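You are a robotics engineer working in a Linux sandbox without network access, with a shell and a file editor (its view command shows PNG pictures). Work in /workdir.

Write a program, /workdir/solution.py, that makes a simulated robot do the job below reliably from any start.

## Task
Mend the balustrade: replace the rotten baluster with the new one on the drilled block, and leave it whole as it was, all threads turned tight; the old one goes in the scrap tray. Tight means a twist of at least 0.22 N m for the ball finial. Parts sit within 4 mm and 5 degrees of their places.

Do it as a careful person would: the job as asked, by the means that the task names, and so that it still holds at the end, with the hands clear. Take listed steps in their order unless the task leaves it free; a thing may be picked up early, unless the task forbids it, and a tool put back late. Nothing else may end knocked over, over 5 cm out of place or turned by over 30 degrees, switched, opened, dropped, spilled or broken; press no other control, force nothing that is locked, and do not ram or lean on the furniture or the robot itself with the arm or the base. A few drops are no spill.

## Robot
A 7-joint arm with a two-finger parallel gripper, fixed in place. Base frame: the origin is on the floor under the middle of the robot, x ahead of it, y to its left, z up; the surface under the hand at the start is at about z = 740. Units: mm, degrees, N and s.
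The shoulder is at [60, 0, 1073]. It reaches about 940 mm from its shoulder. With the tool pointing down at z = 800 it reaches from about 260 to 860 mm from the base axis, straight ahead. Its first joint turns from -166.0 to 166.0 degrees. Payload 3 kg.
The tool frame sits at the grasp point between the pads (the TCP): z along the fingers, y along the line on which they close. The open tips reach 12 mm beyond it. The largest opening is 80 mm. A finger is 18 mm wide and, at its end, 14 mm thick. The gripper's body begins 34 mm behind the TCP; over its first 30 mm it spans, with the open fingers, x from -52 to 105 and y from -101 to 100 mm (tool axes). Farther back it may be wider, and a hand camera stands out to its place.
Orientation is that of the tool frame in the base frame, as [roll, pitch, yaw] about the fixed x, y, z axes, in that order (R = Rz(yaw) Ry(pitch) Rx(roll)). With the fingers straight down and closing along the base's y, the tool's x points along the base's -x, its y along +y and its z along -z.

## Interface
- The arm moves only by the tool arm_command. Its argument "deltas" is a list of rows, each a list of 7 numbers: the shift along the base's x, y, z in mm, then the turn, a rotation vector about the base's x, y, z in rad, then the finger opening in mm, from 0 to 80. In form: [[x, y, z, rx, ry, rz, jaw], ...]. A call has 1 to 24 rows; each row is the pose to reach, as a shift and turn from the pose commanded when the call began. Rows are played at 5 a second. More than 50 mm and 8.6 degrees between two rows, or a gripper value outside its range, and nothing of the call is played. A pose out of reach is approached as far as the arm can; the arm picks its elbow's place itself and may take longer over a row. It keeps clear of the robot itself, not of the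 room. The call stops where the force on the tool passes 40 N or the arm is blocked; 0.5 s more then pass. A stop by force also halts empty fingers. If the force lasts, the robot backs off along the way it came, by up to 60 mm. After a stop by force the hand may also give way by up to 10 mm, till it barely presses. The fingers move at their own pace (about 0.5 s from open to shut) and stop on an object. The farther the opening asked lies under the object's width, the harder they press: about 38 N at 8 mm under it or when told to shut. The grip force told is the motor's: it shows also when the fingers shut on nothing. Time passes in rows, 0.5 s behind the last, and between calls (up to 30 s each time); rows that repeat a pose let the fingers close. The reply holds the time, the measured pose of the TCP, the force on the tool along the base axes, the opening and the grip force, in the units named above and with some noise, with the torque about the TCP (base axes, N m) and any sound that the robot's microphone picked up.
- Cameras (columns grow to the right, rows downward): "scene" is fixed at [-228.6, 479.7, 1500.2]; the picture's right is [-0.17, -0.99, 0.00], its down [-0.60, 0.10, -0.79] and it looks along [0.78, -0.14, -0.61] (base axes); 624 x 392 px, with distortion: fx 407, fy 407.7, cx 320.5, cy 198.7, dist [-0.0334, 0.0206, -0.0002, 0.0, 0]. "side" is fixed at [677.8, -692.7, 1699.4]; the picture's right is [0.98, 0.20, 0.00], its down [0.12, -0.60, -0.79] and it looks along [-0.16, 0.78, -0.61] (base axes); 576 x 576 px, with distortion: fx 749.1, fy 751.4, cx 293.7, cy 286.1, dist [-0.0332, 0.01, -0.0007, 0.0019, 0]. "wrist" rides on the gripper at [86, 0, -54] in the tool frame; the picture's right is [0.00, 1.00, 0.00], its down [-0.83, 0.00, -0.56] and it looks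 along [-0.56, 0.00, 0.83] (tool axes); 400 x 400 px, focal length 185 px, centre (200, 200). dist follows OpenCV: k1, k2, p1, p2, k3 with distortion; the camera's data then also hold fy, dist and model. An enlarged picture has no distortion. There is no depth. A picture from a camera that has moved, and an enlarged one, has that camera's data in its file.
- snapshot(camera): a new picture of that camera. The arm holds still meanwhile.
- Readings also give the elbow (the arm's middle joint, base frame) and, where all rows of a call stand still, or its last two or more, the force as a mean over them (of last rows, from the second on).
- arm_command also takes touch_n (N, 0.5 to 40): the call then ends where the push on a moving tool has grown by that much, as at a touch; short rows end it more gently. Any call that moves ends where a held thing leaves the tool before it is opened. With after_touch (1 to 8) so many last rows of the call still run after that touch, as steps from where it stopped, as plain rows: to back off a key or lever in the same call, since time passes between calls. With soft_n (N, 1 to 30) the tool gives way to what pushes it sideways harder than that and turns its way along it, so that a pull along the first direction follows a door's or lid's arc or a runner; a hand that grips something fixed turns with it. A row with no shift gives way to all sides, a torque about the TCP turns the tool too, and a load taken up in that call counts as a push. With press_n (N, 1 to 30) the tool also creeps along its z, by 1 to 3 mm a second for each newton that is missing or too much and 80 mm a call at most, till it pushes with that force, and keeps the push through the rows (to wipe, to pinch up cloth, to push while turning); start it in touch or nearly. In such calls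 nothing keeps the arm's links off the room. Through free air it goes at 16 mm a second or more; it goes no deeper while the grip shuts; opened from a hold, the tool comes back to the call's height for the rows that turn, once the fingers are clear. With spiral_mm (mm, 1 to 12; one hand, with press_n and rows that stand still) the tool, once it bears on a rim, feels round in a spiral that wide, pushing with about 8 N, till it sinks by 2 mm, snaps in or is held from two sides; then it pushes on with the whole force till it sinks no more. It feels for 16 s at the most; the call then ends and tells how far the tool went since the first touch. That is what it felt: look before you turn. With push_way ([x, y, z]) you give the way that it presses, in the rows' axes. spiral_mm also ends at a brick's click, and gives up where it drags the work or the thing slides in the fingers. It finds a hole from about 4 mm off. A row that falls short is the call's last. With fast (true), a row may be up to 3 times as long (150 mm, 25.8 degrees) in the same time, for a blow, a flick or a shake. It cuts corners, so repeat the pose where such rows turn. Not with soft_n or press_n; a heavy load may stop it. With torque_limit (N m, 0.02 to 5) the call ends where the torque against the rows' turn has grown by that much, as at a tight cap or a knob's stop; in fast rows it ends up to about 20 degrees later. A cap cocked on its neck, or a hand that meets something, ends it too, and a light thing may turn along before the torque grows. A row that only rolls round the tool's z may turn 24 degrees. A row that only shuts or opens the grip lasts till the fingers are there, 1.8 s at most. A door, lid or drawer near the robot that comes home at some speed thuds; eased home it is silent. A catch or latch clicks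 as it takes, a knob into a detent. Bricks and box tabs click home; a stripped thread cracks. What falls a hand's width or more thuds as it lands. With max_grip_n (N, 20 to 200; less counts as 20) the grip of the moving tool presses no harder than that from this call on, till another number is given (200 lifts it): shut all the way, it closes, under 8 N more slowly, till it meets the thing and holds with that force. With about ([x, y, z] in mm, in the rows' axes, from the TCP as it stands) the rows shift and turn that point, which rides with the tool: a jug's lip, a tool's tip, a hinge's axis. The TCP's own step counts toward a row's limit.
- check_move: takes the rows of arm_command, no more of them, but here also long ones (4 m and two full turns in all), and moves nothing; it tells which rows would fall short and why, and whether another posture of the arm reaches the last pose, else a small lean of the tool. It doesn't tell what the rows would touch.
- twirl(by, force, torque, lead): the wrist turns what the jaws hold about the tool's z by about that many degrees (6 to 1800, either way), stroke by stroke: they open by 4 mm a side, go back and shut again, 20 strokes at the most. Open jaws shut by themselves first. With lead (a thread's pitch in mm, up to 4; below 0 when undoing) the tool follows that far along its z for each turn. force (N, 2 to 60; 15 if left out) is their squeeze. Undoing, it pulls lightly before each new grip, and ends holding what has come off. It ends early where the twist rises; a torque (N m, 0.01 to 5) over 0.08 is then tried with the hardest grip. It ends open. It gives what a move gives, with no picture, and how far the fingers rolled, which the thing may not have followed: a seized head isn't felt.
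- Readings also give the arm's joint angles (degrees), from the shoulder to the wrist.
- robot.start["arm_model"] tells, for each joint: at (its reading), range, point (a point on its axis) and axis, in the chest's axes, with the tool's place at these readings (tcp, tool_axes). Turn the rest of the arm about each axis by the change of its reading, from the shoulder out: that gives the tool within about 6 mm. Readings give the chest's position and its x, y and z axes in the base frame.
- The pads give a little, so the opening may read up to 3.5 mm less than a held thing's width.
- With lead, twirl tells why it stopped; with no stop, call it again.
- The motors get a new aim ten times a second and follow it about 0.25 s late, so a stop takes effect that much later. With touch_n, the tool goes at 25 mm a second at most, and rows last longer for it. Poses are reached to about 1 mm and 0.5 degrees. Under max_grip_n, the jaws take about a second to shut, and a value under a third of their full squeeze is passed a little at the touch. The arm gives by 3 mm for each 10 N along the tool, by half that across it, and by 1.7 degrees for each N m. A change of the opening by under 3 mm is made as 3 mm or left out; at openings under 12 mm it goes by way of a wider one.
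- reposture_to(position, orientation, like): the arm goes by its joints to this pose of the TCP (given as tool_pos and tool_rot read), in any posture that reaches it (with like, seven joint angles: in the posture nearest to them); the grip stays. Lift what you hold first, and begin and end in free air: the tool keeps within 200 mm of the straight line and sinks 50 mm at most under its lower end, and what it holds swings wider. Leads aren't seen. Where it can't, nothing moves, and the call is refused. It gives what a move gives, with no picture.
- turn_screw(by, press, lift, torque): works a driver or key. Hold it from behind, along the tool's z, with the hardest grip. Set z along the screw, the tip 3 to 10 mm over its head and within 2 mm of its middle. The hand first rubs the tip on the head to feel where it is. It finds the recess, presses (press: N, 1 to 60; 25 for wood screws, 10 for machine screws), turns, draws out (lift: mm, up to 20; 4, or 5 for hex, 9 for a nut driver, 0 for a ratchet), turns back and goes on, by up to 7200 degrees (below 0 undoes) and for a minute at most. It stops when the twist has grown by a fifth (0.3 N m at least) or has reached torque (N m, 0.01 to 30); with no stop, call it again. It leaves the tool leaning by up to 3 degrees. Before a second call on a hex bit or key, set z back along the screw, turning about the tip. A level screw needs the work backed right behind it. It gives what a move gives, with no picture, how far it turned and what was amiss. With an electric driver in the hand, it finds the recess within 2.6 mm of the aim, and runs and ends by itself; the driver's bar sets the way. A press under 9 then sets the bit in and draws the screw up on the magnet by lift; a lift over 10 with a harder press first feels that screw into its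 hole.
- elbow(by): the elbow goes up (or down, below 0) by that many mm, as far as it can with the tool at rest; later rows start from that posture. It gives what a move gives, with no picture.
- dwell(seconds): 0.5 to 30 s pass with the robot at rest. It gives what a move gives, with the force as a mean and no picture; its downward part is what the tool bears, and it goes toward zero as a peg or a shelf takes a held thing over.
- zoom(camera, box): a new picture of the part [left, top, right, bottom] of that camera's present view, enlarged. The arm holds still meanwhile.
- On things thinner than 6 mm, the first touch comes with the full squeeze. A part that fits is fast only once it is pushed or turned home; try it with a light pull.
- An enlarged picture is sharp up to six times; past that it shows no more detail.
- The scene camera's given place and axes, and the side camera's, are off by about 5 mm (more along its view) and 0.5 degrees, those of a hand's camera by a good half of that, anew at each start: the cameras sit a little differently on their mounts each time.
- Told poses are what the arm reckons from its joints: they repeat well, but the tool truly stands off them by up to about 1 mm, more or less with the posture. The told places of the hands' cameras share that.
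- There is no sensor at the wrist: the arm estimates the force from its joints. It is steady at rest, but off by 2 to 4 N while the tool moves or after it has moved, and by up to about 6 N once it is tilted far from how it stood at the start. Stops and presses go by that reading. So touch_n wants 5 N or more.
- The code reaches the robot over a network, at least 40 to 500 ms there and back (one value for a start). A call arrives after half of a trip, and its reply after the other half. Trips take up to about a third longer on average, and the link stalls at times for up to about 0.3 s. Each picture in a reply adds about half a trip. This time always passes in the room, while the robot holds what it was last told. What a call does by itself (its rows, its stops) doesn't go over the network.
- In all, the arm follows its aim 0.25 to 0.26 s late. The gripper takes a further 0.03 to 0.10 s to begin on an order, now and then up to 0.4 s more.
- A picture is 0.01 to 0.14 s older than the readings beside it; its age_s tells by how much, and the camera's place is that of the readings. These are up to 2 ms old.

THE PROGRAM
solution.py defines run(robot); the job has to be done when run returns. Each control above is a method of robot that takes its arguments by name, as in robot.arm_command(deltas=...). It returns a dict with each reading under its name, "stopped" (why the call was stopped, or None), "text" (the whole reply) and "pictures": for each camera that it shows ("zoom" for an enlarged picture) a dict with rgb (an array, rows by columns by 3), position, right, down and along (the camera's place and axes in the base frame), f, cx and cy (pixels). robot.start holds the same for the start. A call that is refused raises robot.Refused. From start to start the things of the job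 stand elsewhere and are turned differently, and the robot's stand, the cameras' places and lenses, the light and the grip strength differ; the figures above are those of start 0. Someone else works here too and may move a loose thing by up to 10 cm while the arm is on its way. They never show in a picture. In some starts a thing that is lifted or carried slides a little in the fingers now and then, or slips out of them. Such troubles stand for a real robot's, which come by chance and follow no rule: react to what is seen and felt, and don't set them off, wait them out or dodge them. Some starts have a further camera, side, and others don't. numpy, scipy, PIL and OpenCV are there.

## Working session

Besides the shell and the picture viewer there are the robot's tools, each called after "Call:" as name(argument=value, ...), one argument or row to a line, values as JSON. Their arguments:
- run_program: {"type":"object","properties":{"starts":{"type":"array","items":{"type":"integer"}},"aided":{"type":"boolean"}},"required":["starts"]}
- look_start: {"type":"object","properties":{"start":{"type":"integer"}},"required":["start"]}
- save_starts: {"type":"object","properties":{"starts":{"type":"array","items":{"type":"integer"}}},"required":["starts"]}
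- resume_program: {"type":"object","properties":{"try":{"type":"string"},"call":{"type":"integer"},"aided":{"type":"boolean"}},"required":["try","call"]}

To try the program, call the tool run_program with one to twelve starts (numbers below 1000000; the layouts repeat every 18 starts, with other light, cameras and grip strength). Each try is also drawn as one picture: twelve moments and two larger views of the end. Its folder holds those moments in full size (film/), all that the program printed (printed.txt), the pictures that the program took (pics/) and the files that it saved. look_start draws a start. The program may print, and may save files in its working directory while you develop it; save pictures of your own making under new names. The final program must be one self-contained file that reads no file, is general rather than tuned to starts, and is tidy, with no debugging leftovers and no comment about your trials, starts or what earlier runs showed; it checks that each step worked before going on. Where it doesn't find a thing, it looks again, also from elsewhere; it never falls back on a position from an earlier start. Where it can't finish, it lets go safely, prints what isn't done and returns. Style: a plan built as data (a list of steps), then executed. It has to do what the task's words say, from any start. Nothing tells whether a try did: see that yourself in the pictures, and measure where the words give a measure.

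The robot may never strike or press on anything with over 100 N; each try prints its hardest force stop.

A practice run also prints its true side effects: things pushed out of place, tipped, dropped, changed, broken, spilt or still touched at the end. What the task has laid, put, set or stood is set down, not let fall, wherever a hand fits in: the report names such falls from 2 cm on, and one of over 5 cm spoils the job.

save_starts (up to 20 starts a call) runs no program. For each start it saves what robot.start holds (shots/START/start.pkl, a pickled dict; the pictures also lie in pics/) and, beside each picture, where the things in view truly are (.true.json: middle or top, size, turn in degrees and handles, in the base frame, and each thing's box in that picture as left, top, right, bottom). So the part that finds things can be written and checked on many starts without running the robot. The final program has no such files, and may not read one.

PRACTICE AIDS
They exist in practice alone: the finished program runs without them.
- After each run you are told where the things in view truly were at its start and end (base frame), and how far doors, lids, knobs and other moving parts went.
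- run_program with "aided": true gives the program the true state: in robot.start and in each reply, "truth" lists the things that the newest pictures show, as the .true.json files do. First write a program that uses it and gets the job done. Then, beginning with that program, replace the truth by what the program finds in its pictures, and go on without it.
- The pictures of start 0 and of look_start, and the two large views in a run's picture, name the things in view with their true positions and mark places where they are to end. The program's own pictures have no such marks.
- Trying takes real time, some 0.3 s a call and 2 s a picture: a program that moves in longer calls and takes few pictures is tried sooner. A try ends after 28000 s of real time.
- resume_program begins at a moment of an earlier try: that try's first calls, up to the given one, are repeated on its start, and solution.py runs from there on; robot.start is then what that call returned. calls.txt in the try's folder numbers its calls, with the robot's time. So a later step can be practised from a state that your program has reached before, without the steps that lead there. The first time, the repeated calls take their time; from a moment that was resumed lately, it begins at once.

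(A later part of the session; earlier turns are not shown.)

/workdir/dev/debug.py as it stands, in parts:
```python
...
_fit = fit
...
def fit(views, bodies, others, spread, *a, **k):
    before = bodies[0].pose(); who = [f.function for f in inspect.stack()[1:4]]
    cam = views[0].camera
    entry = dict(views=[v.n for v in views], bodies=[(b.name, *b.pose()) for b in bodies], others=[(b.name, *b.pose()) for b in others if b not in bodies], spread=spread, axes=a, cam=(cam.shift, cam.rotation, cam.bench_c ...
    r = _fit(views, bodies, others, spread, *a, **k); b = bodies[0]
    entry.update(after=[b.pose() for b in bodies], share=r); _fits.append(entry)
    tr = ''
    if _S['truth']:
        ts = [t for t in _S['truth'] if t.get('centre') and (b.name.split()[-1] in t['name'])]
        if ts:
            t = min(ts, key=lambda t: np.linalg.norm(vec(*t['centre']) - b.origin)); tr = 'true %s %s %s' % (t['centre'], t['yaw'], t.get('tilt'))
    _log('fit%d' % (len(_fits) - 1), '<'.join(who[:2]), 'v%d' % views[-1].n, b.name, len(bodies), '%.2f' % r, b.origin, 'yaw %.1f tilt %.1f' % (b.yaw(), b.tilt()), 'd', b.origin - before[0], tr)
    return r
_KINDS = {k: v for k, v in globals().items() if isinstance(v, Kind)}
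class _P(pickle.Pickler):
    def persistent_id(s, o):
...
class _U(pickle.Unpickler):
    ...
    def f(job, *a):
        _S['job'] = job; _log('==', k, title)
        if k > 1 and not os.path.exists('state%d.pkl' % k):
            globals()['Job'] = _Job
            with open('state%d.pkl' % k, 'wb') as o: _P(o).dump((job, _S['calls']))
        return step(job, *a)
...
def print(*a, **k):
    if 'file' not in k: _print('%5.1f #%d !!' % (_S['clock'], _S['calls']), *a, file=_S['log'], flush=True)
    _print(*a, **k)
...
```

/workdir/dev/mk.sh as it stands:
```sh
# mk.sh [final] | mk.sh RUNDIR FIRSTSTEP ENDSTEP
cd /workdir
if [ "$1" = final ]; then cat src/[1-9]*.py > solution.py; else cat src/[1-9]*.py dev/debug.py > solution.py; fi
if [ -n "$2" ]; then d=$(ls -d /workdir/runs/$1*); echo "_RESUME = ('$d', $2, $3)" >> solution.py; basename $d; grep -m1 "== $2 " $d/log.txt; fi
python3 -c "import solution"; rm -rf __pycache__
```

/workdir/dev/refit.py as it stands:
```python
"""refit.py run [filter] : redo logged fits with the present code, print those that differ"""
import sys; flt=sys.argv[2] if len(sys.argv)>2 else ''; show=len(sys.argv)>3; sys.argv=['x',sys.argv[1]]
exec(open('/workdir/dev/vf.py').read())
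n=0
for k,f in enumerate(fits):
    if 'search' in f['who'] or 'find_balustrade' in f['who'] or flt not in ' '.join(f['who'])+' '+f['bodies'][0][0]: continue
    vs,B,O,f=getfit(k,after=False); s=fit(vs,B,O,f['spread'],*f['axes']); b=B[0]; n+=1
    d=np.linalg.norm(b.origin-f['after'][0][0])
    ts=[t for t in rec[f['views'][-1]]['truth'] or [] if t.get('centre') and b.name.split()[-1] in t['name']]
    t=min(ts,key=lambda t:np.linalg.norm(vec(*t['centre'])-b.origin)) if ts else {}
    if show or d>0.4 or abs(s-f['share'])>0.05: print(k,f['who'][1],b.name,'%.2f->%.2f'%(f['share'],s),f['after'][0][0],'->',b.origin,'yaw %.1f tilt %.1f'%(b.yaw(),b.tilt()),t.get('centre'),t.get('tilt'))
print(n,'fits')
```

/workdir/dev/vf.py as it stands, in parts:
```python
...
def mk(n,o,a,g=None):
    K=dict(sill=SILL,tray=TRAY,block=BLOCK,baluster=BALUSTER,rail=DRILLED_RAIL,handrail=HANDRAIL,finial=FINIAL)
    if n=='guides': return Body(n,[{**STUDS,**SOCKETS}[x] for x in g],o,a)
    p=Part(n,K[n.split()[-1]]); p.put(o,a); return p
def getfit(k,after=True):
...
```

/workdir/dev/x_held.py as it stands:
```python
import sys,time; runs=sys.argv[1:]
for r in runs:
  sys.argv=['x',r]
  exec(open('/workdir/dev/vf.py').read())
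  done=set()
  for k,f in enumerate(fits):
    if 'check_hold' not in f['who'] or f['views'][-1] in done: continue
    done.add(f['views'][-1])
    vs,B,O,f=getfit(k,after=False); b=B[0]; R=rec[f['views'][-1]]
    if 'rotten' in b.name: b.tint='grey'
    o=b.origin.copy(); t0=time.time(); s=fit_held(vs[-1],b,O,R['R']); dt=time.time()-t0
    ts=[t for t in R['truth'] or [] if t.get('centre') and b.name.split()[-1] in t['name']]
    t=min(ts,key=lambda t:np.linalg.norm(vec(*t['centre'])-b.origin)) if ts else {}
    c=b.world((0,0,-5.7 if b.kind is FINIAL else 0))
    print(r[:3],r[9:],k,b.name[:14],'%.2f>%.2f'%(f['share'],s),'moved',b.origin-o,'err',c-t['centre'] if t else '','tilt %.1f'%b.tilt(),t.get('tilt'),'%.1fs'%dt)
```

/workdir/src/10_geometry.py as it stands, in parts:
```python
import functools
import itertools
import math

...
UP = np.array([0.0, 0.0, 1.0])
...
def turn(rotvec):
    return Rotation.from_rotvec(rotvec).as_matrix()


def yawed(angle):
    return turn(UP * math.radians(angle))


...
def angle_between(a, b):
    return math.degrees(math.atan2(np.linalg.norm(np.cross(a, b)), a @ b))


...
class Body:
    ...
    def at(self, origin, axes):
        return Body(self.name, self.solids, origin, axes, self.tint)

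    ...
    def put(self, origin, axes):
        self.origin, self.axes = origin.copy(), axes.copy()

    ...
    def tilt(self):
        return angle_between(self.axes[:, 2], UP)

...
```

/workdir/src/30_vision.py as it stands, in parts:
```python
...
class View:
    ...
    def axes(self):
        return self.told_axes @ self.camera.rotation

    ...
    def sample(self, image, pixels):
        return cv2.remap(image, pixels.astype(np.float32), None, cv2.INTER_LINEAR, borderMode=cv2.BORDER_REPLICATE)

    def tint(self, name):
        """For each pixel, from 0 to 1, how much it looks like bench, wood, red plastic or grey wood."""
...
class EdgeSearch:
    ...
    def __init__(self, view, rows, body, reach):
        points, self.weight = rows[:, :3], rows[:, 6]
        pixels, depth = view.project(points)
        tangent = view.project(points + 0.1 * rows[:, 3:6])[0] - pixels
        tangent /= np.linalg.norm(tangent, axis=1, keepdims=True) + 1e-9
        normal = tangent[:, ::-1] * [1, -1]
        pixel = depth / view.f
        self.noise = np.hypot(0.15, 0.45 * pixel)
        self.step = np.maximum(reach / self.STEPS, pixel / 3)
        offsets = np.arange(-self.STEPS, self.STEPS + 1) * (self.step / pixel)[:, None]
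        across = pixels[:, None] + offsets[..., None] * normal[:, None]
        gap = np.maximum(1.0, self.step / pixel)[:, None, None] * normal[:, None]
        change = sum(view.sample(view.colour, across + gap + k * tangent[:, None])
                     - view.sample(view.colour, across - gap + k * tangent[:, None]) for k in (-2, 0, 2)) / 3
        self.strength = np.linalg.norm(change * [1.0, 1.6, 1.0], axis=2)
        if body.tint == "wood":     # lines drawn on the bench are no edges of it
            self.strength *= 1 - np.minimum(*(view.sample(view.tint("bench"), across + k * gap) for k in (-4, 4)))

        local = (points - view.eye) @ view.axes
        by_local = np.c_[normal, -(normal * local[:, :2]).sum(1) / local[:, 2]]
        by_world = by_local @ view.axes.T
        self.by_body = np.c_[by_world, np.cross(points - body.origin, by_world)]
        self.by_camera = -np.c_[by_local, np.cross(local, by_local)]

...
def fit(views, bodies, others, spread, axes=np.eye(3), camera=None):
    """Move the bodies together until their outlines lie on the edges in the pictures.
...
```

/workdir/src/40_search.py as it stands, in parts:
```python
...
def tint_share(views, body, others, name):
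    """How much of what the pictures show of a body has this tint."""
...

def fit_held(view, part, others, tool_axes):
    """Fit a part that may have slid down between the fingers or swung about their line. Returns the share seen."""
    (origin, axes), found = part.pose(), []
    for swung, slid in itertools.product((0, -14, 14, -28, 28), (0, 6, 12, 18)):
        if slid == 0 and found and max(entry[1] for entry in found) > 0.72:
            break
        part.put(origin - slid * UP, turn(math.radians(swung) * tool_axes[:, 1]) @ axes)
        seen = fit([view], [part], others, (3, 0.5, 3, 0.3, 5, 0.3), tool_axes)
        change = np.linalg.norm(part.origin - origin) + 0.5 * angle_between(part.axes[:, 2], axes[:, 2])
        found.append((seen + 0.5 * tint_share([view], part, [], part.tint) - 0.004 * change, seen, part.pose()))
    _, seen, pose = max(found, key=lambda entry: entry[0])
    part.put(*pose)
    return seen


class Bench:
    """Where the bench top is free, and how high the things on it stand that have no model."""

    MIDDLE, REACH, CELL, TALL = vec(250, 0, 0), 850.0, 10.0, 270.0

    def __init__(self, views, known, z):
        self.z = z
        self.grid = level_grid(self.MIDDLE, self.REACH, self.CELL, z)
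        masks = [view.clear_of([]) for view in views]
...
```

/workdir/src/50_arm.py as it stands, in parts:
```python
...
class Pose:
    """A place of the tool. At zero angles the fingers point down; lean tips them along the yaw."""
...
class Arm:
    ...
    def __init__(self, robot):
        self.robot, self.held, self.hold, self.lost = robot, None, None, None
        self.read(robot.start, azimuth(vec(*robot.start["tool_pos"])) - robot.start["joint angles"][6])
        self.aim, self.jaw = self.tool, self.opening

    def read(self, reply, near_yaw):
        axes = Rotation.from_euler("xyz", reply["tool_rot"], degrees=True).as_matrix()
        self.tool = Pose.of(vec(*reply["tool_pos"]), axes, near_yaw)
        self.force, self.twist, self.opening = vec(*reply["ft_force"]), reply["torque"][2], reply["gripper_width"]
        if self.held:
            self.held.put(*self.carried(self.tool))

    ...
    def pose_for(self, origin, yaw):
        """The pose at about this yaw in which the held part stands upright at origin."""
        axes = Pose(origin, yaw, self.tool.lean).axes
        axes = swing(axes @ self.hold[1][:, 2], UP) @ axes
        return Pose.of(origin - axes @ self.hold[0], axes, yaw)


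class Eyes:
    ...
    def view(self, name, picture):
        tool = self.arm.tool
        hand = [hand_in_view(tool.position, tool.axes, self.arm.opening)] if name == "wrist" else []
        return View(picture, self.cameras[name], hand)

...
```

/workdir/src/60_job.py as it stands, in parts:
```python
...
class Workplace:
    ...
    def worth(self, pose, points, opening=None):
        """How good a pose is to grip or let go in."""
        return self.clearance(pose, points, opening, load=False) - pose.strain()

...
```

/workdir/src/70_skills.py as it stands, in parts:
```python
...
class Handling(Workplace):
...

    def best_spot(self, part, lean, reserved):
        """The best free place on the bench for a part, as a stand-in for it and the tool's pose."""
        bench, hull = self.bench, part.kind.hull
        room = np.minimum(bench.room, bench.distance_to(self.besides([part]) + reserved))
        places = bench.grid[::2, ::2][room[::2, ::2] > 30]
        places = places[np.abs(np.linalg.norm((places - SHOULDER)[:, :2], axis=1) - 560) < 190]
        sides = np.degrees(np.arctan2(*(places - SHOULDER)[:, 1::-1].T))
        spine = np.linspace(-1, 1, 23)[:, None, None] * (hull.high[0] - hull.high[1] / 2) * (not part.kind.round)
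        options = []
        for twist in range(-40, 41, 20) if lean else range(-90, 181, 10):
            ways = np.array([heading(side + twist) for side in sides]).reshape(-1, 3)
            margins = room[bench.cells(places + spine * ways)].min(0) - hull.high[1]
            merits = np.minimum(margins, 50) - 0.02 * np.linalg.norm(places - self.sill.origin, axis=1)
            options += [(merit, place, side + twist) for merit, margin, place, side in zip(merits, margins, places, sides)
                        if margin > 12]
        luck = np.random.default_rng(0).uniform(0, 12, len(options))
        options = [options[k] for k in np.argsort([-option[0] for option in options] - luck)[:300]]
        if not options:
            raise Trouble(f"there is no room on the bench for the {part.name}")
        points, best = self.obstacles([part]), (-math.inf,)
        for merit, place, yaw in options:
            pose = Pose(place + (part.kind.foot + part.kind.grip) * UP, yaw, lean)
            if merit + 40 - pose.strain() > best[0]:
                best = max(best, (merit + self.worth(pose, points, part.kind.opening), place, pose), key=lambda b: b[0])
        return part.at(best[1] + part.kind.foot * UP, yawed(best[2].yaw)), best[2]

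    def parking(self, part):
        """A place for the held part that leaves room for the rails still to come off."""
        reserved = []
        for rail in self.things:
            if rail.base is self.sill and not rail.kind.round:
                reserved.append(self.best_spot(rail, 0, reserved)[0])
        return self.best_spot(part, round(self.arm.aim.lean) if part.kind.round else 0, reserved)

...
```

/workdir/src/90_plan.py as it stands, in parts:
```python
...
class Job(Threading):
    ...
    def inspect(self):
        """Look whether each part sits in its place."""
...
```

View /workdir/dev/m.png

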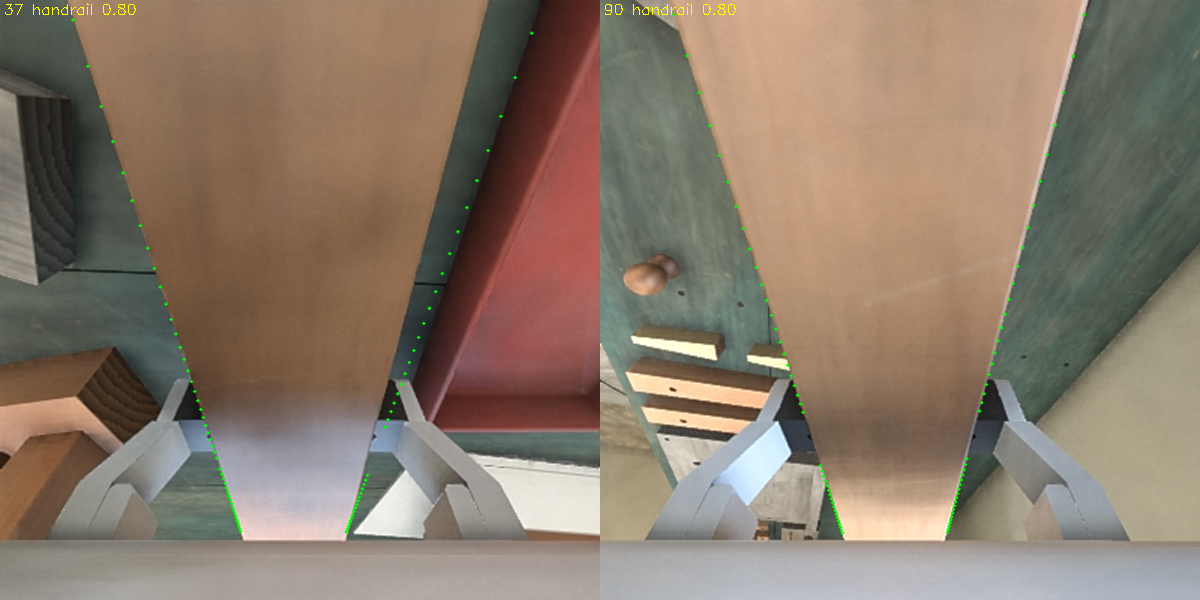

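```bash
cd /workdir && python3 - <<'E'
s=open('src/30_vision.py').read()
old=s[s.index('        if body.tint == "wood":'):s.index('        local = (points - view.eye) @ view.axes\n        by_local')]
new='''        if body.tint == "wood":     # an edge of it has wood on one side; lines on the bench and other things have not
            bench, wood = ([view.sample(view.tint(name), across + k * gap) for k in (-4, 4)] for name in ("bench", "wood"))
            self.strength *= (1 - np.minimum(*bench)) * np.minimum(0.12 + 1.5 * np.maximum(*wood), 1)

'''
open('src/30_vision.py','w').write(s.replace(old,new))
E
python3 dev/x_held.py 021_start3 019_start0 | awk '/handrail/' | cut -c1-120 | head -6; for r in 021_start3 015_start13 015_start5; do python3 dev/refit.py $r | cut -c1-170; done
```

```text
021 3 37 handrail 0.80>0.76 moved [-0.19  1.37  2.84] err [-0.07  2.21  2.12] tilt 2.4 0 0.1s
021 3 90 handrail 0.80>0.80 moved [-0.24 -0.4  -0.64] err [-0.35 -0.75 -0.13] tilt 0.3 0 0.1s
021 3 91 handrail 0.80>0.80 moved [-0.27 -0.42  0.33] err [ 0.06 -0.86  0.4 ] tilt 0.2 0 0.1s
019 0 4 handrail 0.80>0.80 moved [-0.09 -0.24  0.49] err [ 0.2  -0.52 -0.43] tilt 0.2 0 0.1s
019 0 5 handrail 0.80>0.80 moved [-0.22 -0.26 -0.28] err [ 0.5  -1.02 -0.84] tilt 0.2 0 0.1s
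019 0 6 handrail 0.80>0.80 moved [-0.18 -0.24 -1.25] err [ 0.62 -1.01 -0.52] tilt 0.1 0 0.1s
32 reach_for second finial 0.86->0.80 [349.85 622.76 971.02] -> [349.82 622.8  971.06] yaw 148.0 tilt 0.1 [351.0, 623.0, 965.0] 0
37 check_hold handrail 0.80->0.76 [199.98 651.85 808.65] -> [199.93 652.24 809.17] yaw 46.5 tilt 2.4 [200.0, 650.0, 807.0] 0
38 locate sill 0.92->0.87 [464.48 551.21 739.89] -> [464.47 551.21 739.85] yaw 148.4 tilt 0.1 [465.0, 551.0, 846.0] 0
43 locate sill 0.94->0.85 [464.54 550.82 739.53] -> [464.53 550.83 739.55] yaw 148.4 tilt 0.1 [465.0, 551.0, 846.0] 0
44 locate rotten baluster 0.87->0.48 [441.71 565.11 840.36] -> [441.61 565.13 840.39] yaw 148.4 tilt 0.1 [442.0, 566.0, 841.0] 0
45 reach_for rotten baluster 0.95->0.73 [442.08 565.48 839.9 ] -> [442.02 565.44 839.92] yaw 148.4 tilt 0.2 [442.0, 566.0, 841.0] 0
47 check_hold rotten baluster 0.95->0.61 [  74.63  602.8  1129.6 ] -> [  74.66  602.84 1129.5 ] yaw -149.4 tilt 7.8 [75.0, 603.0, 1130.0] 8
51 scrap rotten baluster 0.85->0.84 [ 76.51 716.99 755.82] -> [ 76.43 716.44 756.65] yaw -40.0 tilt 90.0 [77.0, 716.0, 757.0] 90
60 locate sill 0.83->0.72 [464.55 551.22 739.71] -> [464.54 551.2  739.71] yaw 148.4 tilt 0.1 [465.0, 551.0, 846.0] 0
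61 seat guides 0.91->0.67 [464.6  551.46 739.76] -> [464.63 551.48 739.76] yaw 148.4 tilt 0.1 None None
66 find_fallen sill 0.73->0.59 [464.25 551.18 739.85] -> [464.2  551.18 739.86] yaw 148.3 tilt 0.1 [465.0, 551.0, 846.0] 0
67 recover handrail 0.47->0.35 [467.11 555.17 930.13] -> [469.51 552.9  931.54] yaw 148.0 tilt 0.4 [205.0, 646.0, 751.0] 0
85 recover handrail 0.45->0.41 [205.45 644.7  756.9 ] -> [205.88 645.93 753.1 ] yaw 54.4 tilt 89.6 [205.0, 646.0, 751.0] 0
88 locate sill 0.91->0.79 [464.13 551.14 740.21] -> [464.09 551.08 740.16] yaw 148.4 tilt 0.1 [465.0, 551.0, 846.0] 0
89 seat guides 0.86->0.44 [464.38 551.17 740.17] -> [464.29 551.13 740.17] yaw 148.3 tilt 0.1 None None
76 fits
33 check_hold second finial 0.90->0.82 [ 739.44 -168.83  823.38] -> [ 742.25 -168.03  822.11] yaw 34.4 tilt 0.1 [742.0, -171.0, 817.0] 1
43 locate sill 0.87->0.82 [813.97 155.1  740.17] -> [813.98 155.1  740.16] yaw 62.0 tilt 0.1 [815.0, 153.0, 846.0] 0
44 locate rotten baluster 0.84->0.67 [826.83 179.42 840.99] -> [826.85 179.31 841.04] yaw 62.0 tilt 0.2 [828.0, 177.0, 841.0] 0
45 reach_for rotten baluster 0.94->0.38 [826.39 179.33 840.62] -> [826.41 179.28 840.61] yaw 62.0 tilt 0.1 [828.0, 177.0, 841.0] 0
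47 check_hold rotten baluster 0.93->0.65 [ 351.84  230.11 1119.13] -> [ 351.81  228.96 1119.37] yaw -3.1 tilt 8.1 [352.0, 229.0, 1119.0] 8
49 check_hold rotten baluster 0.93->0.54 [476.77 328.83 857.58] -> [476.5  327.33 854.47] yaw 172.1 tilt 30.5 [479.0, 328.0, 857.0] 30
50 scrap rotten baluster 0.97->0.82 [444.81 303.45 755.53] -> [444.8  303.69 755.52] yaw -54.6 tilt 90.0 [445.0, 302.0, 757.0] 90
34 fits
35 check_hold second finial 0.96->0.76 [320.5  369.7  823.79] -> [320.51 369.72 823.78] yaw 2.2 tilt 0.2 [320.0, 370.0, 818.0] 0
46 locate rotten baluster 0.86->0.69 [560.96 361.84 839.91] -> [560.93 361.85 839.92] yaw 152.2 tilt 0.1 [560.0, 361.0, 841.0] 0
47 reach_for rotten baluster 0.96->0.81 [561.15 361.79 839.26] -> [561.14 361.78 839.27] yaw 152.2 tilt 0.1 [560.0, 361.0, 841.0] 0
49 check_hold rotten baluster 0.95->0.74 [  45.32  560.03 1118.44] -> [  45.29  559.82 1118.66] yaw -132.4 tilt 7.6 [44.0, 559.0, 1119.0] 8
51 check_hold rotten baluster 0.95->0.65 [ 15.51 652.91 859.48] -> [ 15.56 653.   859.41] yaw -2.8 tilt 29.2 [15.0, 653.0, 861.0] 29
24 fits
```

```bash
cd /workdir && python3 - <<'E'
s=open('src/30_vision.py').read()
old=s[s.index('        if body.tint == "wood":'):s.index('        local = (points - view.eye) @ view.axes\n        by_local')]
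new='''        if body.tint == "wood":     # lines drawn on the bench are no edges of it
            self.strength *= 1 - np.minimum(*(view.sample(view.tint("bench"), across + k * gap) for k in (-4, 4)))

'''
open('src/30_vision.py','w').write(s.replace(old,new))
s=open('src/40_search.py').read()
i=s.index('def fit_held'); j=s.index('class Bench:')
s=s[:i]+'''def fit_held(view, part, others, tool_axes):
    """Fit a part that may have slid down between the fingers or swung about their line. Returns the share seen."""
    (origin, axes), line, found = part.pose(), tool_axes[:, 1], []
    for swung in (0, -4, 4, -14, 14, -28, 28):
        for slid, play in ((0, 1), (3, 2), (7, 2), (11, 2), (15, 2), (20, 3)):
            part.put(origin - slid * UP, turn(math.radians(swung) * line) @ axes)
            seen = fit([view], [part], others, (1 + play, 0.5, play, 0.3, play + abs(swung) / 4, 0.3), tool_axes)
            change = (np.linalg.norm(part.origin - origin) + 0.5 * angle_between(part.axes[:, 2], axes[:, 2])
                      + 10 * angle_between(part.axes @ axes.T @ line, line))
            found.append((seen + 0.5 * tint_share([view], part, [], part.tint) - 0.004 * change, seen, part.pose()))
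        _, seen, pose = max(found, key=lambda entry: entry[0])
        if seen > 0.75 and swung > 0:
            break
    part.put(*pose)
    return seen


'''+s[j:]
open('src/40_search.py','w').write(s)
s=open('src/10_geometry.py').read()
open('src/10_geometry.py','w').write(s.replace('import itertools\n',''))
s=open('dev/vf.py').read()
s=s.replace("for x in g],o,a)","for x in g],o,a,tint='grey')").replace("p.put(o,a); return p","p.put(o,a); p.tint='grey' if 'rotten' in n else p.tint; return p")
open('dev/vf.py','w').write(s)
s=open('dev/x_held.py').read()
s=s.replace("    print(r[:3]","    if t and np.abs(c-t['centre']).max()<1.6 and abs(b.tilt()-t['tilt'])<1 and s>.75: continue\n    print(r[:3]")
open('dev/x_held.py','w').write(s)
E
python3 dev/x_held.py 021_start0 021_start3 015_start13 015_start5 020_start0 019_start0 2>&1 | cut -c1-130
```

```text
021 0 31 first finial 0.51>0.97 moved [ -0.66   0.76 -17.64] err [ 0.09 -0.6   1.  ] tilt 14.5 16 0.4s
015 13 29 first finial 0.97>0.97 moved [-0.49  2.13 -0.47] err [-1.31  2.59  1.28] tilt 0.4 0 0.5s
015 13 33 second finial 0.90>0.89 moved [ 0.07  1.2  -0.05] err [-1.84  2.15  0.4 ] tilt 1.2 1 0.5s
015 13 41 drilled rail 0.96>0.96 moved [ 0.35  0.2  -0.03] err [-1.09  2.06  0.55] tilt 0.3 0 0.8s
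015 13 49 rotten baluste 0.93>0.93 moved [0.1  2.19 0.15] err [-2.26  0.78  0.28] tilt 30.0 30 0.7s
015 13 55 new baluster 0.91>0.91 moved [-0.67  0.94  0.03] err [-0.59  2.25  0.79] tilt 0.4 0 0.8s
015 13 56 new baluster 0.95>0.95 moved [-1.25 -0.21 -0.49] err [-0.64  1.61  1.2 ] tilt 0.5 0 0.7s
015 13 57 new baluster 0.95>0.95 moved [-0.22  0.21 -0.09] err [-0.71  1.82  0.89] tilt 0.6 1 0.7s
019 0 52 handrail 0.80>0.80 moved [-0.02  0.27 -1.33] err [-0.02 -0.81 -1.72] tilt 2.3 3 0.5s
```

```bash
cd /workdir && python3 - <<'E'
s=open('src/70_skills.py').read()
s=s.replace('''            pose = Pose(place + (part.kind.foot + part.kind.grip) * UP, yaw, lean)
''','''            origin = place + part.kind.foot * UP
            pose = self.arm.pose_for(origin, yaw) if part is self.arm.held else Pose(origin + part.kind.grip * UP, yaw)
''').replace('''self.worth(pose, points, part.kind.opening), place, pose), key=lambda b: b[0])
        return part.at(best[1] + part.kind.foot * UP, yawed(best[2].yaw)), best[2]''','''self.worth(pose, points, part.kind.opening), origin, pose), key=lambda b: b[0])
        return part.at(best[1], yawed(best[2].yaw)), best[2]''')
s=s.replace("def best_spot(self, part, lean, reserved):","def best_spot(self, part, reserved):")
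s=s.replace("        for twist in range(-40, 41, 20) if lean else range(-90, 181, 10):","        leaning = part is self.arm.held and self.arm.pose_for(part.origin, 0).lean > 5\n        for twist in range(-40, 41, 20) if leaning else range(-90, 181, 10):")
s=s.replace("self.best_spot(rail, 0, reserved)[0]","self.best_spot(rail, reserved)[0]").replace("self.best_spot(part, round(self.arm.aim.lean) if part.kind.round else 0, reserved)","self.best_spot(part, reserved)")
open('src/70_skills.py','w').write(s)
E
cat > dev/sum.sh <<'E'
# sum.sh RUNPREFIX : step times and troubles
for d in /workdir/runs/$1*; do echo "$(basename $d): $(grep '== ' $d/log.txt | awk '{printf "%s@%d ", $4, $1}')"; grep '!!' $d/log.txt | cut -c1-150 | head -8; done
E
sh dev/mk.sh
```

```text
(no output)
```

Call:
run_program(
  starts=[0,1,2,4,6,7],
  aided=true,
)

```text
start 0: the program ran to its end; ended at 865 s after 384 calls; force stops 0; side effects: none; picture: runs/022_start0/film.png
truly, at the start (base frame, mm): balustrade sill middle [675.0, 327.0, 846.0], turned -48.0 degrees; baluster middle [621.0, 387.0, 841.0], turned -48.0 degrees; baluster middle [727.0, 102.0, 829.0], turned -20.0 degrees; baluster middle [694.0, 307.0, 841.0], turned -48.0 degrees; baluster middle [730.0, 267.0, 841.0], turned -48.0 degrees; drilled rail middle [675.0, 327.0, 913.0], turned -48.0 degrees; handrail middle [675.0, 327.0, 931.0], turned -48.0 degrees; ball finial middle [585.0, 427.0, 965.0], turned -48.0 degrees; ball finial middle [766.0, 227.0, 965.0], turned -48.0 degrees; rotten baluster middle [657.0, 347.0, 841.0], turned -48.0 degrees; scrap tray top [324.0, 536.0, 744.0], turned -45.0 degrees
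truly, at the end (base frame, mm): balustrade sill middle [677.0, 322.0, 846.0], turned -48.0 degrees; baluster middle [623.0, 381.0, 841.0], turned -48.0 degrees; baluster middle [659.0, 342.0, 841.0], turned -59.0 degrees; baluster middle [695.0, 302.0, 841.0], turned -48.0 degrees; baluster middle [732.0, 262.0, 841.0], turned -48.0 degrees; drilled rail middle [677.0, 322.0, 913.0], turned -47.0 degrees; handrail middle [678.0, 321.0, 931.0], turned -47.0 degrees; ball finial middle [586.0, 421.0, 965.0], turned 27.0 degrees; ball finial middle [768.0, 222.0, 965.0], turned 25.0 degrees; rotten baluster middle [319.0, 533.0, 757.0], turned -44.0 degrees; scrap tray top [324.0, 536.0, 744.0], turned -45.0 degrees
The balustrade is mended.

start 1: the program ran to its end; ended at 12 s after 4 calls; force stops 0; side effects: none; picture: runs/022_start1/film.png
truly, at the start (base frame, mm): balustrade sill middle [782.0, 310.0, 846.0], turned -61.0 degrees; baluster middle [743.0, 381.0, 841.0], turned -61.0 degrees; baluster middle [522.0, 147.0, 829.0], turned -54.0 degrees; baluster middle [796.0, 287.0, 841.0], turned -61.0 degrees; baluster middle [822.0, 239.0, 841.0], turned -61.0 degrees; drilled rail middle [782.0, 310.0, 913.0], turned -61.0 degrees; handrail middle [782.0, 310.0, 931.0], turned -61.0 degrees; ball finial middle [716.0, 428.0, 965.0], turned -61.0 degrees; ball finial middle [848.0, 192.0, 965.0], turned -61.0 degrees; rotten baluster middle [769.0, 334.0, 841.0], turned -61.0 degrees; scrap tray top [452.0, 442.0, 744.0], turned -26.0 degrees
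truly, at the end (base frame, mm): balustrade sill middle [782.0, 310.0, 846.0], turned -61.0 degrees; baluster middle [743.0, 381.0, 841.0], turned -61.0 degrees; baluster middle [522.0, 147.0, 829.0], turned -54.0 degrees; baluster middle [796.0, 287.0, 841.0], turned -61.0 degrees; baluster middle [822.0, 239.0, 841.0], turned -61.0 degrees; drilled rail middle [782.0, 310.0, 913.0], turned -61.0 degrees; handrail middle [782.0, 310.0, 931.0], turned -61.0 degrees; ball finial middle [716.0, 428.0, 965.0], turned -61.0 degrees; ball finial middle [848.0, 192.0, 965.0], turned -61.0 degrees; rotten baluster middle [769.0, 334.0, 841.0], turned -61.0 degrees; scrap tray top [452.0, 442.0, 744.0], turned -26.0 degrees
find the balustrade: 80.1 is not a number from 0 to 80
find the balustrade: 80.1 is not a number from 0 to 80
find the balustrade: 80.1 is not a number from 0 to 80
stand clear: 80.1 is not a number from 0 to 80
Not done: find the balustrade; look the bench over; unscrew the first finial; unscrew the second finial; lift the handrail off; lift the drilled rail off; find the rotten baluster; lay the rotten baluster in the tray; put the new baluster in; put the drilled rail back; put the handrail back; screw the second finial tight; screw the first finial tight; check the balustrade; stand clear

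start 2: the program ran to its end; ended at 1093 s after 507 calls; force stops 0; side effects: none; picture: runs/022_start2/film.png
truly, at the start (base frame, mm): balustrade sill middle [727.0, 185.0, 846.0], turned -24.0 degrees; baluster middle [653.0, 217.0, 841.0], turned -24.0 degrees; baluster middle [599.0, 42.0, 829.0], turned -67.0 degrees; baluster middle [752.0, 174.0, 841.0], turned -24.0 degrees; baluster middle [801.0, 152.0, 841.0], turned -24.0 degrees; drilled rail middle [727.0, 185.0, 913.0], turned -24.0 degrees; handrail middle [727.0, 185.0, 931.0], turned -24.0 degrees; ball finial middle [603.0, 239.0, 965.0], turned -24.0 degrees; ball finial middle [851.0, 131.0, 965.0], turned -24.0 degrees; rotten baluster middle [702.0, 196.0, 841.0], turned -24.0 degrees; scrap tray top [359.0, 430.0, 744.0], turned -45.0 degrees; scrap tray middle [359.0, 430.0, 755.0], turned -45.0 degrees
truly, at the end (base frame, mm): balustrade sill middle [730.0, 180.0, 846.0], turned -24.0 degrees; baluster middle [656.0, 213.0, 841.0], turned -24.0 degrees; baluster middle [705.0, 191.0, 841.0], turned -42.0 degrees; baluster middle [754.0, 169.0, 841.0], turned -24.0 degrees; baluster middle [803.0, 147.0, 841.0], turned -24.0 degrees; drilled rail middle [729.0, 180.0, 913.0], turned -24.0 degrees; handrail middle [730.0, 179.0, 931.0], turned -24.0 degrees; ball finial middle [607.0, 235.0, 965.0], turned 67.0 degrees; ball finial middle [853.0, 124.0, 965.0], turned 99.0 degrees; rotten baluster middle [363.0, 435.0, 757.0], turned -44.0 degrees; scrap tray top [359.0, 430.0, 744.0], turned -45.0 degrees
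The balustrade is mended.

start 4: the program ran to its end; ended at 721 s after 384 calls; force stops 0; side effects: none; picture: runs/022_start4/film.png
truly, at the start (base frame, mm): balustrade sill middle [582.0, -368.0, 846.0], turned -81.0 degrees; baluster middle [570.0, -288.0, 841.0], turned -81.0 degrees; baluster middle [380.0, -298.0, 829.0], turned -53.0 degrees; baluster middle [586.0, -395.0, 841.0], turned -81.0 degrees; baluster middle [594.0, -448.0, 841.0], turned -81.0 degrees; drilled rail middle [582.0, -368.0, 913.0], turned -81.0 degrees; handrail middle [582.0, -368.0, 931.0], turned -81.0 degrees; ball finial middle [562.0, -235.0, 965.0], turned -81.0 degrees; ball finial middle [602.0, -502.0, 965.0], turned -81.0 degrees; rotten baluster middle [578.0, -342.0, 841.0], turned -81.0 degrees; scrap tray top [458.0, 150.0, 744.0], turned -90.0 degrees
truly, at the end (base frame, mm): balustrade sill middle [578.0, -364.0, 846.0], turned -82.0 degrees; baluster middle [566.0, -284.0, 841.0], turned -82.0 degrees; baluster middle [574.0, -337.0, 841.0], turned 56.0 degrees; baluster middle [582.0, -391.0, 841.0], turned -81.0 degrees; baluster middle [590.0, -444.0, 841.0], turned -81.0 degrees; drilled rail middle [579.0, -364.0, 913.0], turned -82.0 degrees; handrail middle [579.0, -363.0, 931.0], turned -82.0 degrees; ball finial middle [559.0, -231.0, 965.0], turned -6.0 degrees; ball finial middle [597.0, -498.0, 965.0], turned 105.0 degrees; rotten baluster middle [466.0, 152.0, 757.0], turned -90.0 degrees; scrap tray top [458.0, 150.0, 744.0], turned -90.0 degrees; drilled block middle [380.0, -298.0, 752.0], turned -53.0 degrees
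The balustrade is mended.

start 6: the program ran to its end; ended at 942 s after 469 calls; force stops 1, the hardest at 40 N; side effects: none; picture: runs/022_start6/film.png
truly, at the start (base frame, mm): balustrade sill middle [692.0, 330.0, 846.0], turned -16.0 degrees; baluster middle [614.0, 352.0, 841.0], turned -16.0 degrees; baluster middle [505.0, 138.0, 829.0], turned -71.0 degrees; baluster middle [718.0, 322.0, 841.0], turned -16.0 degrees; baluster middle [770.0, 307.0, 841.0], turned -16.0 degrees; drilled rail middle [692.0, 330.0, 913.0], turned -16.0 degrees; handrail middle [692.0, 330.0, 931.0], turned -16.0 degrees; ball finial middle [563.0, 367.0, 965.0], turned -16.0 degrees; ball finial middle [822.0, 292.0, 965.0], turned -16.0 degrees; rotten baluster middle [666.0, 337.0, 841.0], turned -16.0 degrees; scrap tray top [253.0, 536.0, 744.0], turned -45.0 degrees; drilled block middle [505.0, 138.0, 752.0], turned -71.0 degrees
truly, at the end (base frame, mm): balustrade sill middle [694.0, 327.0, 846.0], turned -15.0 degrees; baluster middle [616.0, 348.0, 841.0], turned -15.0 degrees; baluster middle [668.0, 334.0, 841.0], turned 46.0 degrees; baluster middle [720.0, 320.0, 841.0], turned -15.0 degrees; baluster middle [772.0, 305.0, 841.0], turned -15.0 degrees; drilled rail middle [694.0, 328.0, 913.0], turned -15.0 degrees; handrail middle [695.0, 327.0, 931.0], turned -15.0 degrees; ball finial middle [564.0, 363.0, 965.0], turned 102.0 degrees; ball finial middle [824.0, 291.0, 965.0], turned -69.0 degrees; rotten baluster middle [246.0, 532.0, 757.0], turned 137.0 degrees; scrap tray top [253.0, 536.0, 744.0], turned -45.0 degrees; drilled block middle [505.0, 138.0, 752.0], turned -71.0 degrees
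put the drilled rail back: the arm was stopped (stopped in row 1: the force on the tool passed its limit at 40 N (the readings are from after the stop); the commanded pose is now the measured one)
The balustrade is mended.

start 7: the program ran to its end; ended at 953 s after 433 calls; force stops 0; side effects: none; picture: runs/022_start7/film.png
truly, at the start (base frame, mm): balustrade sill middle [600.0, 488.0, 846.0], turned -70.0 degrees; baluster middle [573.0, 565.0, 841.0], turned -70.0 degrees; baluster middle [358.0, 276.0, 829.0], turned -29.0 degrees; baluster middle [609.0, 463.0, 841.0], turned -70.0 degrees; baluster middle [627.0, 412.0, 841.0], turned -70.0 degrees; drilled rail middle [600.0, 488.0, 913.0], turned -70.0 degrees; handrail middle [600.0, 488.0, 931.0], turned -70.0 degrees; ball finial middle [555.0, 615.0, 965.0], turned -70.0 degrees; ball finial middle [645.0, 361.0, 965.0], turned -70.0 degrees; rotten baluster middle [591.0, 514.0, 841.0], turned -70.0 degrees; scrap tray top [41.0, 677.0, 744.0], turned -45.0 degrees
truly, at the end (base frame, mm): balustrade sill middle [596.0, 489.0, 846.0], turned -71.0 degrees; baluster middle [571.0, 565.0, 841.0], turned -72.0 degrees; baluster middle [588.0, 514.0, 841.0], turned 120.0 degrees; baluster middle [605.0, 463.0, 841.0], turned -70.0 degrees; baluster middle [622.0, 412.0, 841.0], turned -72.0 degrees; drilled rail middle [597.0, 488.0, 913.0], turned -72.0 degrees; handrail middle [596.0, 489.0, 931.0], turned -71.0 degrees; ball finial middle [554.0, 617.0, 965.0], turned 54.0 degrees; ball finial middle [639.0, 361.0, 965.0], turned 170.0 degrees; rotten baluster middle [34.0, 671.0, 757.0], turned 135.0 degrees; scrap tray top [41.0, 678.0, 744.0], turned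 -45.0 degrees; drilled block middle [358.0, 276.0, 752.0], turned -29.0 degrees
The balustrade is mended.
```

```bash
cd /workdir && sed -i 's/self.aim, self.jaw = self.tool, self.opening/self.aim, self.jaw = self.tool, min(self.opening, 80.0)/' src/50_arm.py && cat > dev/drift.sh <<'E'
for d in /workdir/runs/$1*; do echo -n "$(basename $d): "; grep -v search $d/log.txt | awk '/== /{s=$4} / sill [0-9]+ .*true/{i=index($0,"true ["); t=substr($0,i+6); gsub(/\.0|,|\]| 846/,"",t); if (t!=p) printf "s%s:%s | ", s, t; p=t}'; echo; done
E
sh dev/drift.sh 022; sh dev/sum.sh 022 | grep -v '!!'; grep -v search runs/022_start6/log.txt | grep -B14 -A14 '!! put' | cut -c1-190
```

```text
022_start0: s0:675 327 -48 0 | s3:676 326 -48 0 | s11:676 325 -48 0 | s11:675 325 -47 0 | s12:676 324 -47 0 | s12:676 322 -48 0 | s13:677 322 -48 0 | 
022_start1: 
022_start2: s0:727 185 -24 0 | s3:728 183 -23 0 | s4:730 184 -23 0 | s6:730 183 -23 0 | s10:730 184 -23 0 | s11:730 183 -23 0 | s12:731 182 -23 0 | s13:730 180 -24 0 | 
022_start4: s0:582 -368 -81 0 | s3:581 -368 -81 0 | s4:581 -367 -81 0 | s11:581 -366 -81 0 | s12:580 -366 -81 0 | s12:578 -365 -81 0 | s13:578 -364 -82 0 | 
022_start6: s0:692 330 -16 0 | s3:692 328 -15 0 | s11:693 328 -15 0 | s12:693 329 -15 0 | s12:694 328 -15 0 | s13:694 327 -15 0 | 
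022_start7: s0:600 488 -70 0 | s3:600 489 -71 0 | s4:598 488 -71 0 | s11:597 488 -71 0 | s12:597 488 -72 0 | s12:597 488 -71 0 | s13:596 489 -71 0 | 
022_start0: 0@0 1@21 2@37 3@172 4@296 5@329 6@363 7@367 8@411 9@453 10@496 11@546 12@692 13@852 14@860 
022_start1: 0@0 0@0 0@0 
022_start2: 0@0 1@21 2@35 3@278 4@404 5@441 6@475 7@483 8@524 9@560 10@602 11@647 12@809 13@1081 14@1089 
022_start4: 0@0 1@19 2@32 3@144 4@255 5@288 6@315 7@319 8@355 9@390 10@424 11@458 12@585 13@710 14@717 
022_start6: 0@0 1@19 2@32 3@246 4@353 5@385 6@417 7@422 8@461 9@496 9@514 10@548 11@585 12@714 13@931 14@938 
022_start7: 0@0 1@20 2@38 3@155 4@359 5@389 6@419 7@427 8@469 9@508 10@553 11@588 12@809 13@942 14@949 
491.8 #227 fit190 fit_held<check_hold v37 new baluster 1 0.95 [668.1 334.9 846.7] yaw 111.5 tilt 0.1 d [ 0.  -0.  11.4] true [666.0, 335.0, 848.0] 46.0 0
491.8 #227 fit191 fit_held<check_hold v37 new baluster 1 0.43 [672.4 338.5 837.4] yaw 111.6 tilt 0.3 d [4.3 3.6 6.1] true [666.0, 335.0, 848.0] 46.0 0
491.8 #227 fit192 fit_held<check_hold v37 new baluster 1 0.41 [673.3 340.3 823.4] yaw 111.7 tilt 5.2 d [ 5.2  5.4 -2.9] true [666.0, 335.0, 848.0] 46.0 0
494.2 #228    seat<put_in<f 4 {'touch_n': 8} [667.5 334.8 891.6] F [ 0.7 -0.2  2.5] Tz 0.22 w 24.3  
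495.2 #229    let_go<release<seat 1  [667.5 334.8 891.6] F [0.8 0.  2.6] Tz 0.22 w 42.2  
496.7 #230    move<release<seat 4  [666.3 335.1 936.6] F [ 1.1  1.3 -0.7] Tz 0.1 w 42.2  
496.7 #230 == 9 put the drilled rail back
502.1 #231    travel<reach_for<take 24  [466.5 272.8 943.1] F [0.4 0.4 1.2] Tz 0.09 w 62.1  
503.2 #232    travel<reach_for<take 2  [466.8 273.1 906. ] F [1.2 0.2 1.5] Tz 0.28 w 62.1  
503.2 #233 fit193 confirm<locate v38 drilled rail 1 0.83 [420.7 290.2 746.9] yaw -21.0 tilt 0.0 d [ 0.5 -0.3 -0.1] true [420.0, 291.0, 747.0] 159.0 0
507.9 #234    travel<reach_for<take 19  [420.3 290.8 797.2] F [ 0.  -0.1  1.7] Tz 0.08 w 62.1  
510.2 #235    reach_for<take<put_in 9 {'touch_n': 8} [420.8 290.1 766.4] F [0.9 1.6 0.1] Tz 0.15 w 62.1 stopped in row 6: the force on the tool changed by as much as was asked; the commanded
511.3 #236    reach_for<take<put_in 4 {'touch_n': 8} [420.8 290.3 766.1] F [1.6 1.1 1.3] Tz -0.27 w 62.4 stopped in row 2: the force on the tool changed by as much as was asked; the commande
512.0 #237    move<reach_for<take 2  [420.5 290.  767.1] F [1.  0.4 0.7] Tz -0.19 w 62.1 stopped in row 1: the force on the tool passed its limit at 40 N (the readings are from af 
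512.0 #237 !! put the drilled rail back: the arm was stopped (stopped in row 1: the force on the tool passed its limit at 40 N (the readings are from after the stop); the commanded pose is n
513.0 #238    recover<attempt<<genexpr> 1  [420.6 289.9 766.4] F [1.4 0.5 0.8] Tz 0.01 w 80.0  
514.5 #239    move<recover<attempt 4  [420.  290.1 810.9] F [ 0.9 -0.3 -0.9] Tz -0.03 w 80.0  
514.5 #239 == 9 put the drilled rail back
516.3 #240    travel<reach_for<take 6  [467.3 272.5 904.5] F [-0.2  0.9 -0.4] Tz -0.05 w 62.1  
516.3 #241 fit194 confirm<locate v39 drilled rail 1 0.06 [422.  291.5 746.9] yaw -20.0 tilt 0.0 d [ 1.4  1.3 -0. ] true [331.0, 283.0, 747.0] 160.0 0
519.0 #243    travel<reach_for<take 5  [378.4 266.  904.4] F [1.6 1.1 0.4] Tz 0.02 w 62.1  
519.0 #244 fit203 confirm<locate v41 drilled rail 1 0.84 [331.6 282.8 747. ] yaw -19.8 tilt 0.0 d [ 0.2 -0.2  0.1] true [331.0, 283.0, 747.0] 160.0 0
521.1 #245    travel<reach_for<take 6  [331.1 283.7 796.1] F [ 1.5 -0.2  1. ] Tz 0.06 w 62.1  
524.0 #246    reach_for<take<put_in 9 {'touch_n': 8} [331.3 283.1 754.1] F [0.7 0.7 1.3] Tz 0.06 w 62.1  
524.0 #247 fit204 confirm<reach_for v42 drilled rail 1 0.96 [331.2 283.1 746.8] yaw -19.8 tilt 0.3 d [-0.4  0.3 -0.2] true [331.0, 283.0, 747.0] 160.0 0
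525.1 #248    move<reach_for<take 1  [331.4 283.1 754.3] F [0.7 0.6 1.4] Tz 0.07 w 62.1  
526.1 #249    shut_on<take<put_in 1 {'max_grip_n': 200} [331.4 283.  754.3] F [0.5 0.5 1.3] Tz 0.05 w 37.4  
527.8 #250    pull<lift<take 5 {'touch_n': 9} [331.4 282.6 768.5] F [ 0.3  1.  -1.8] Tz 0.13 w 37.4  
532.4 #251    travel<sight_guides<seat 19  [ 704.7  366.9 1059. ] F [ 0.4  1.1 -0.5] Tz -0.02 w 37.4  
```

```bash
cd /workdir && python3 - <<'E'
s=open('dev/debug.py').read()
s=s.replace("    r = _fit(views, bodies, others, spread, *a, **k); b = bodies[0]\n","    r = _fit(views, bodies, others, spread, *a, **k); b = bodies[0]\n    if who[0] == 'fit_held': return r\n    return _note(views, bodies, entry, who, before, r)\n_held = fit_held\ndef fit_held(view, part, others, axes):\n    cam = view.camera; before = part.pose(); who = ['check_hold'] + [f.function for f in inspect.stack()[2:4]]\n    entry = dict(views=[view.n], bodies=[(part.name, *before)], others=[(b.name, *b.pose()) for b in others if b is not part], spread=(3,.5,3,.3,3,.3), axes=(axes,), cam=(cam.shift, cam.rotation, cam.bench_colour), who=who, guides=None)\n    return _note([view], [part], entry, who, before, _held(view, part, others, axes))\ndef _note(views, bodies, entry, who, before, r):\n    b = bodies[0]\n")
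open('dev/debug.py','w').write(s)
E
sh dev/mk.sh
```

```text
(no output)
```

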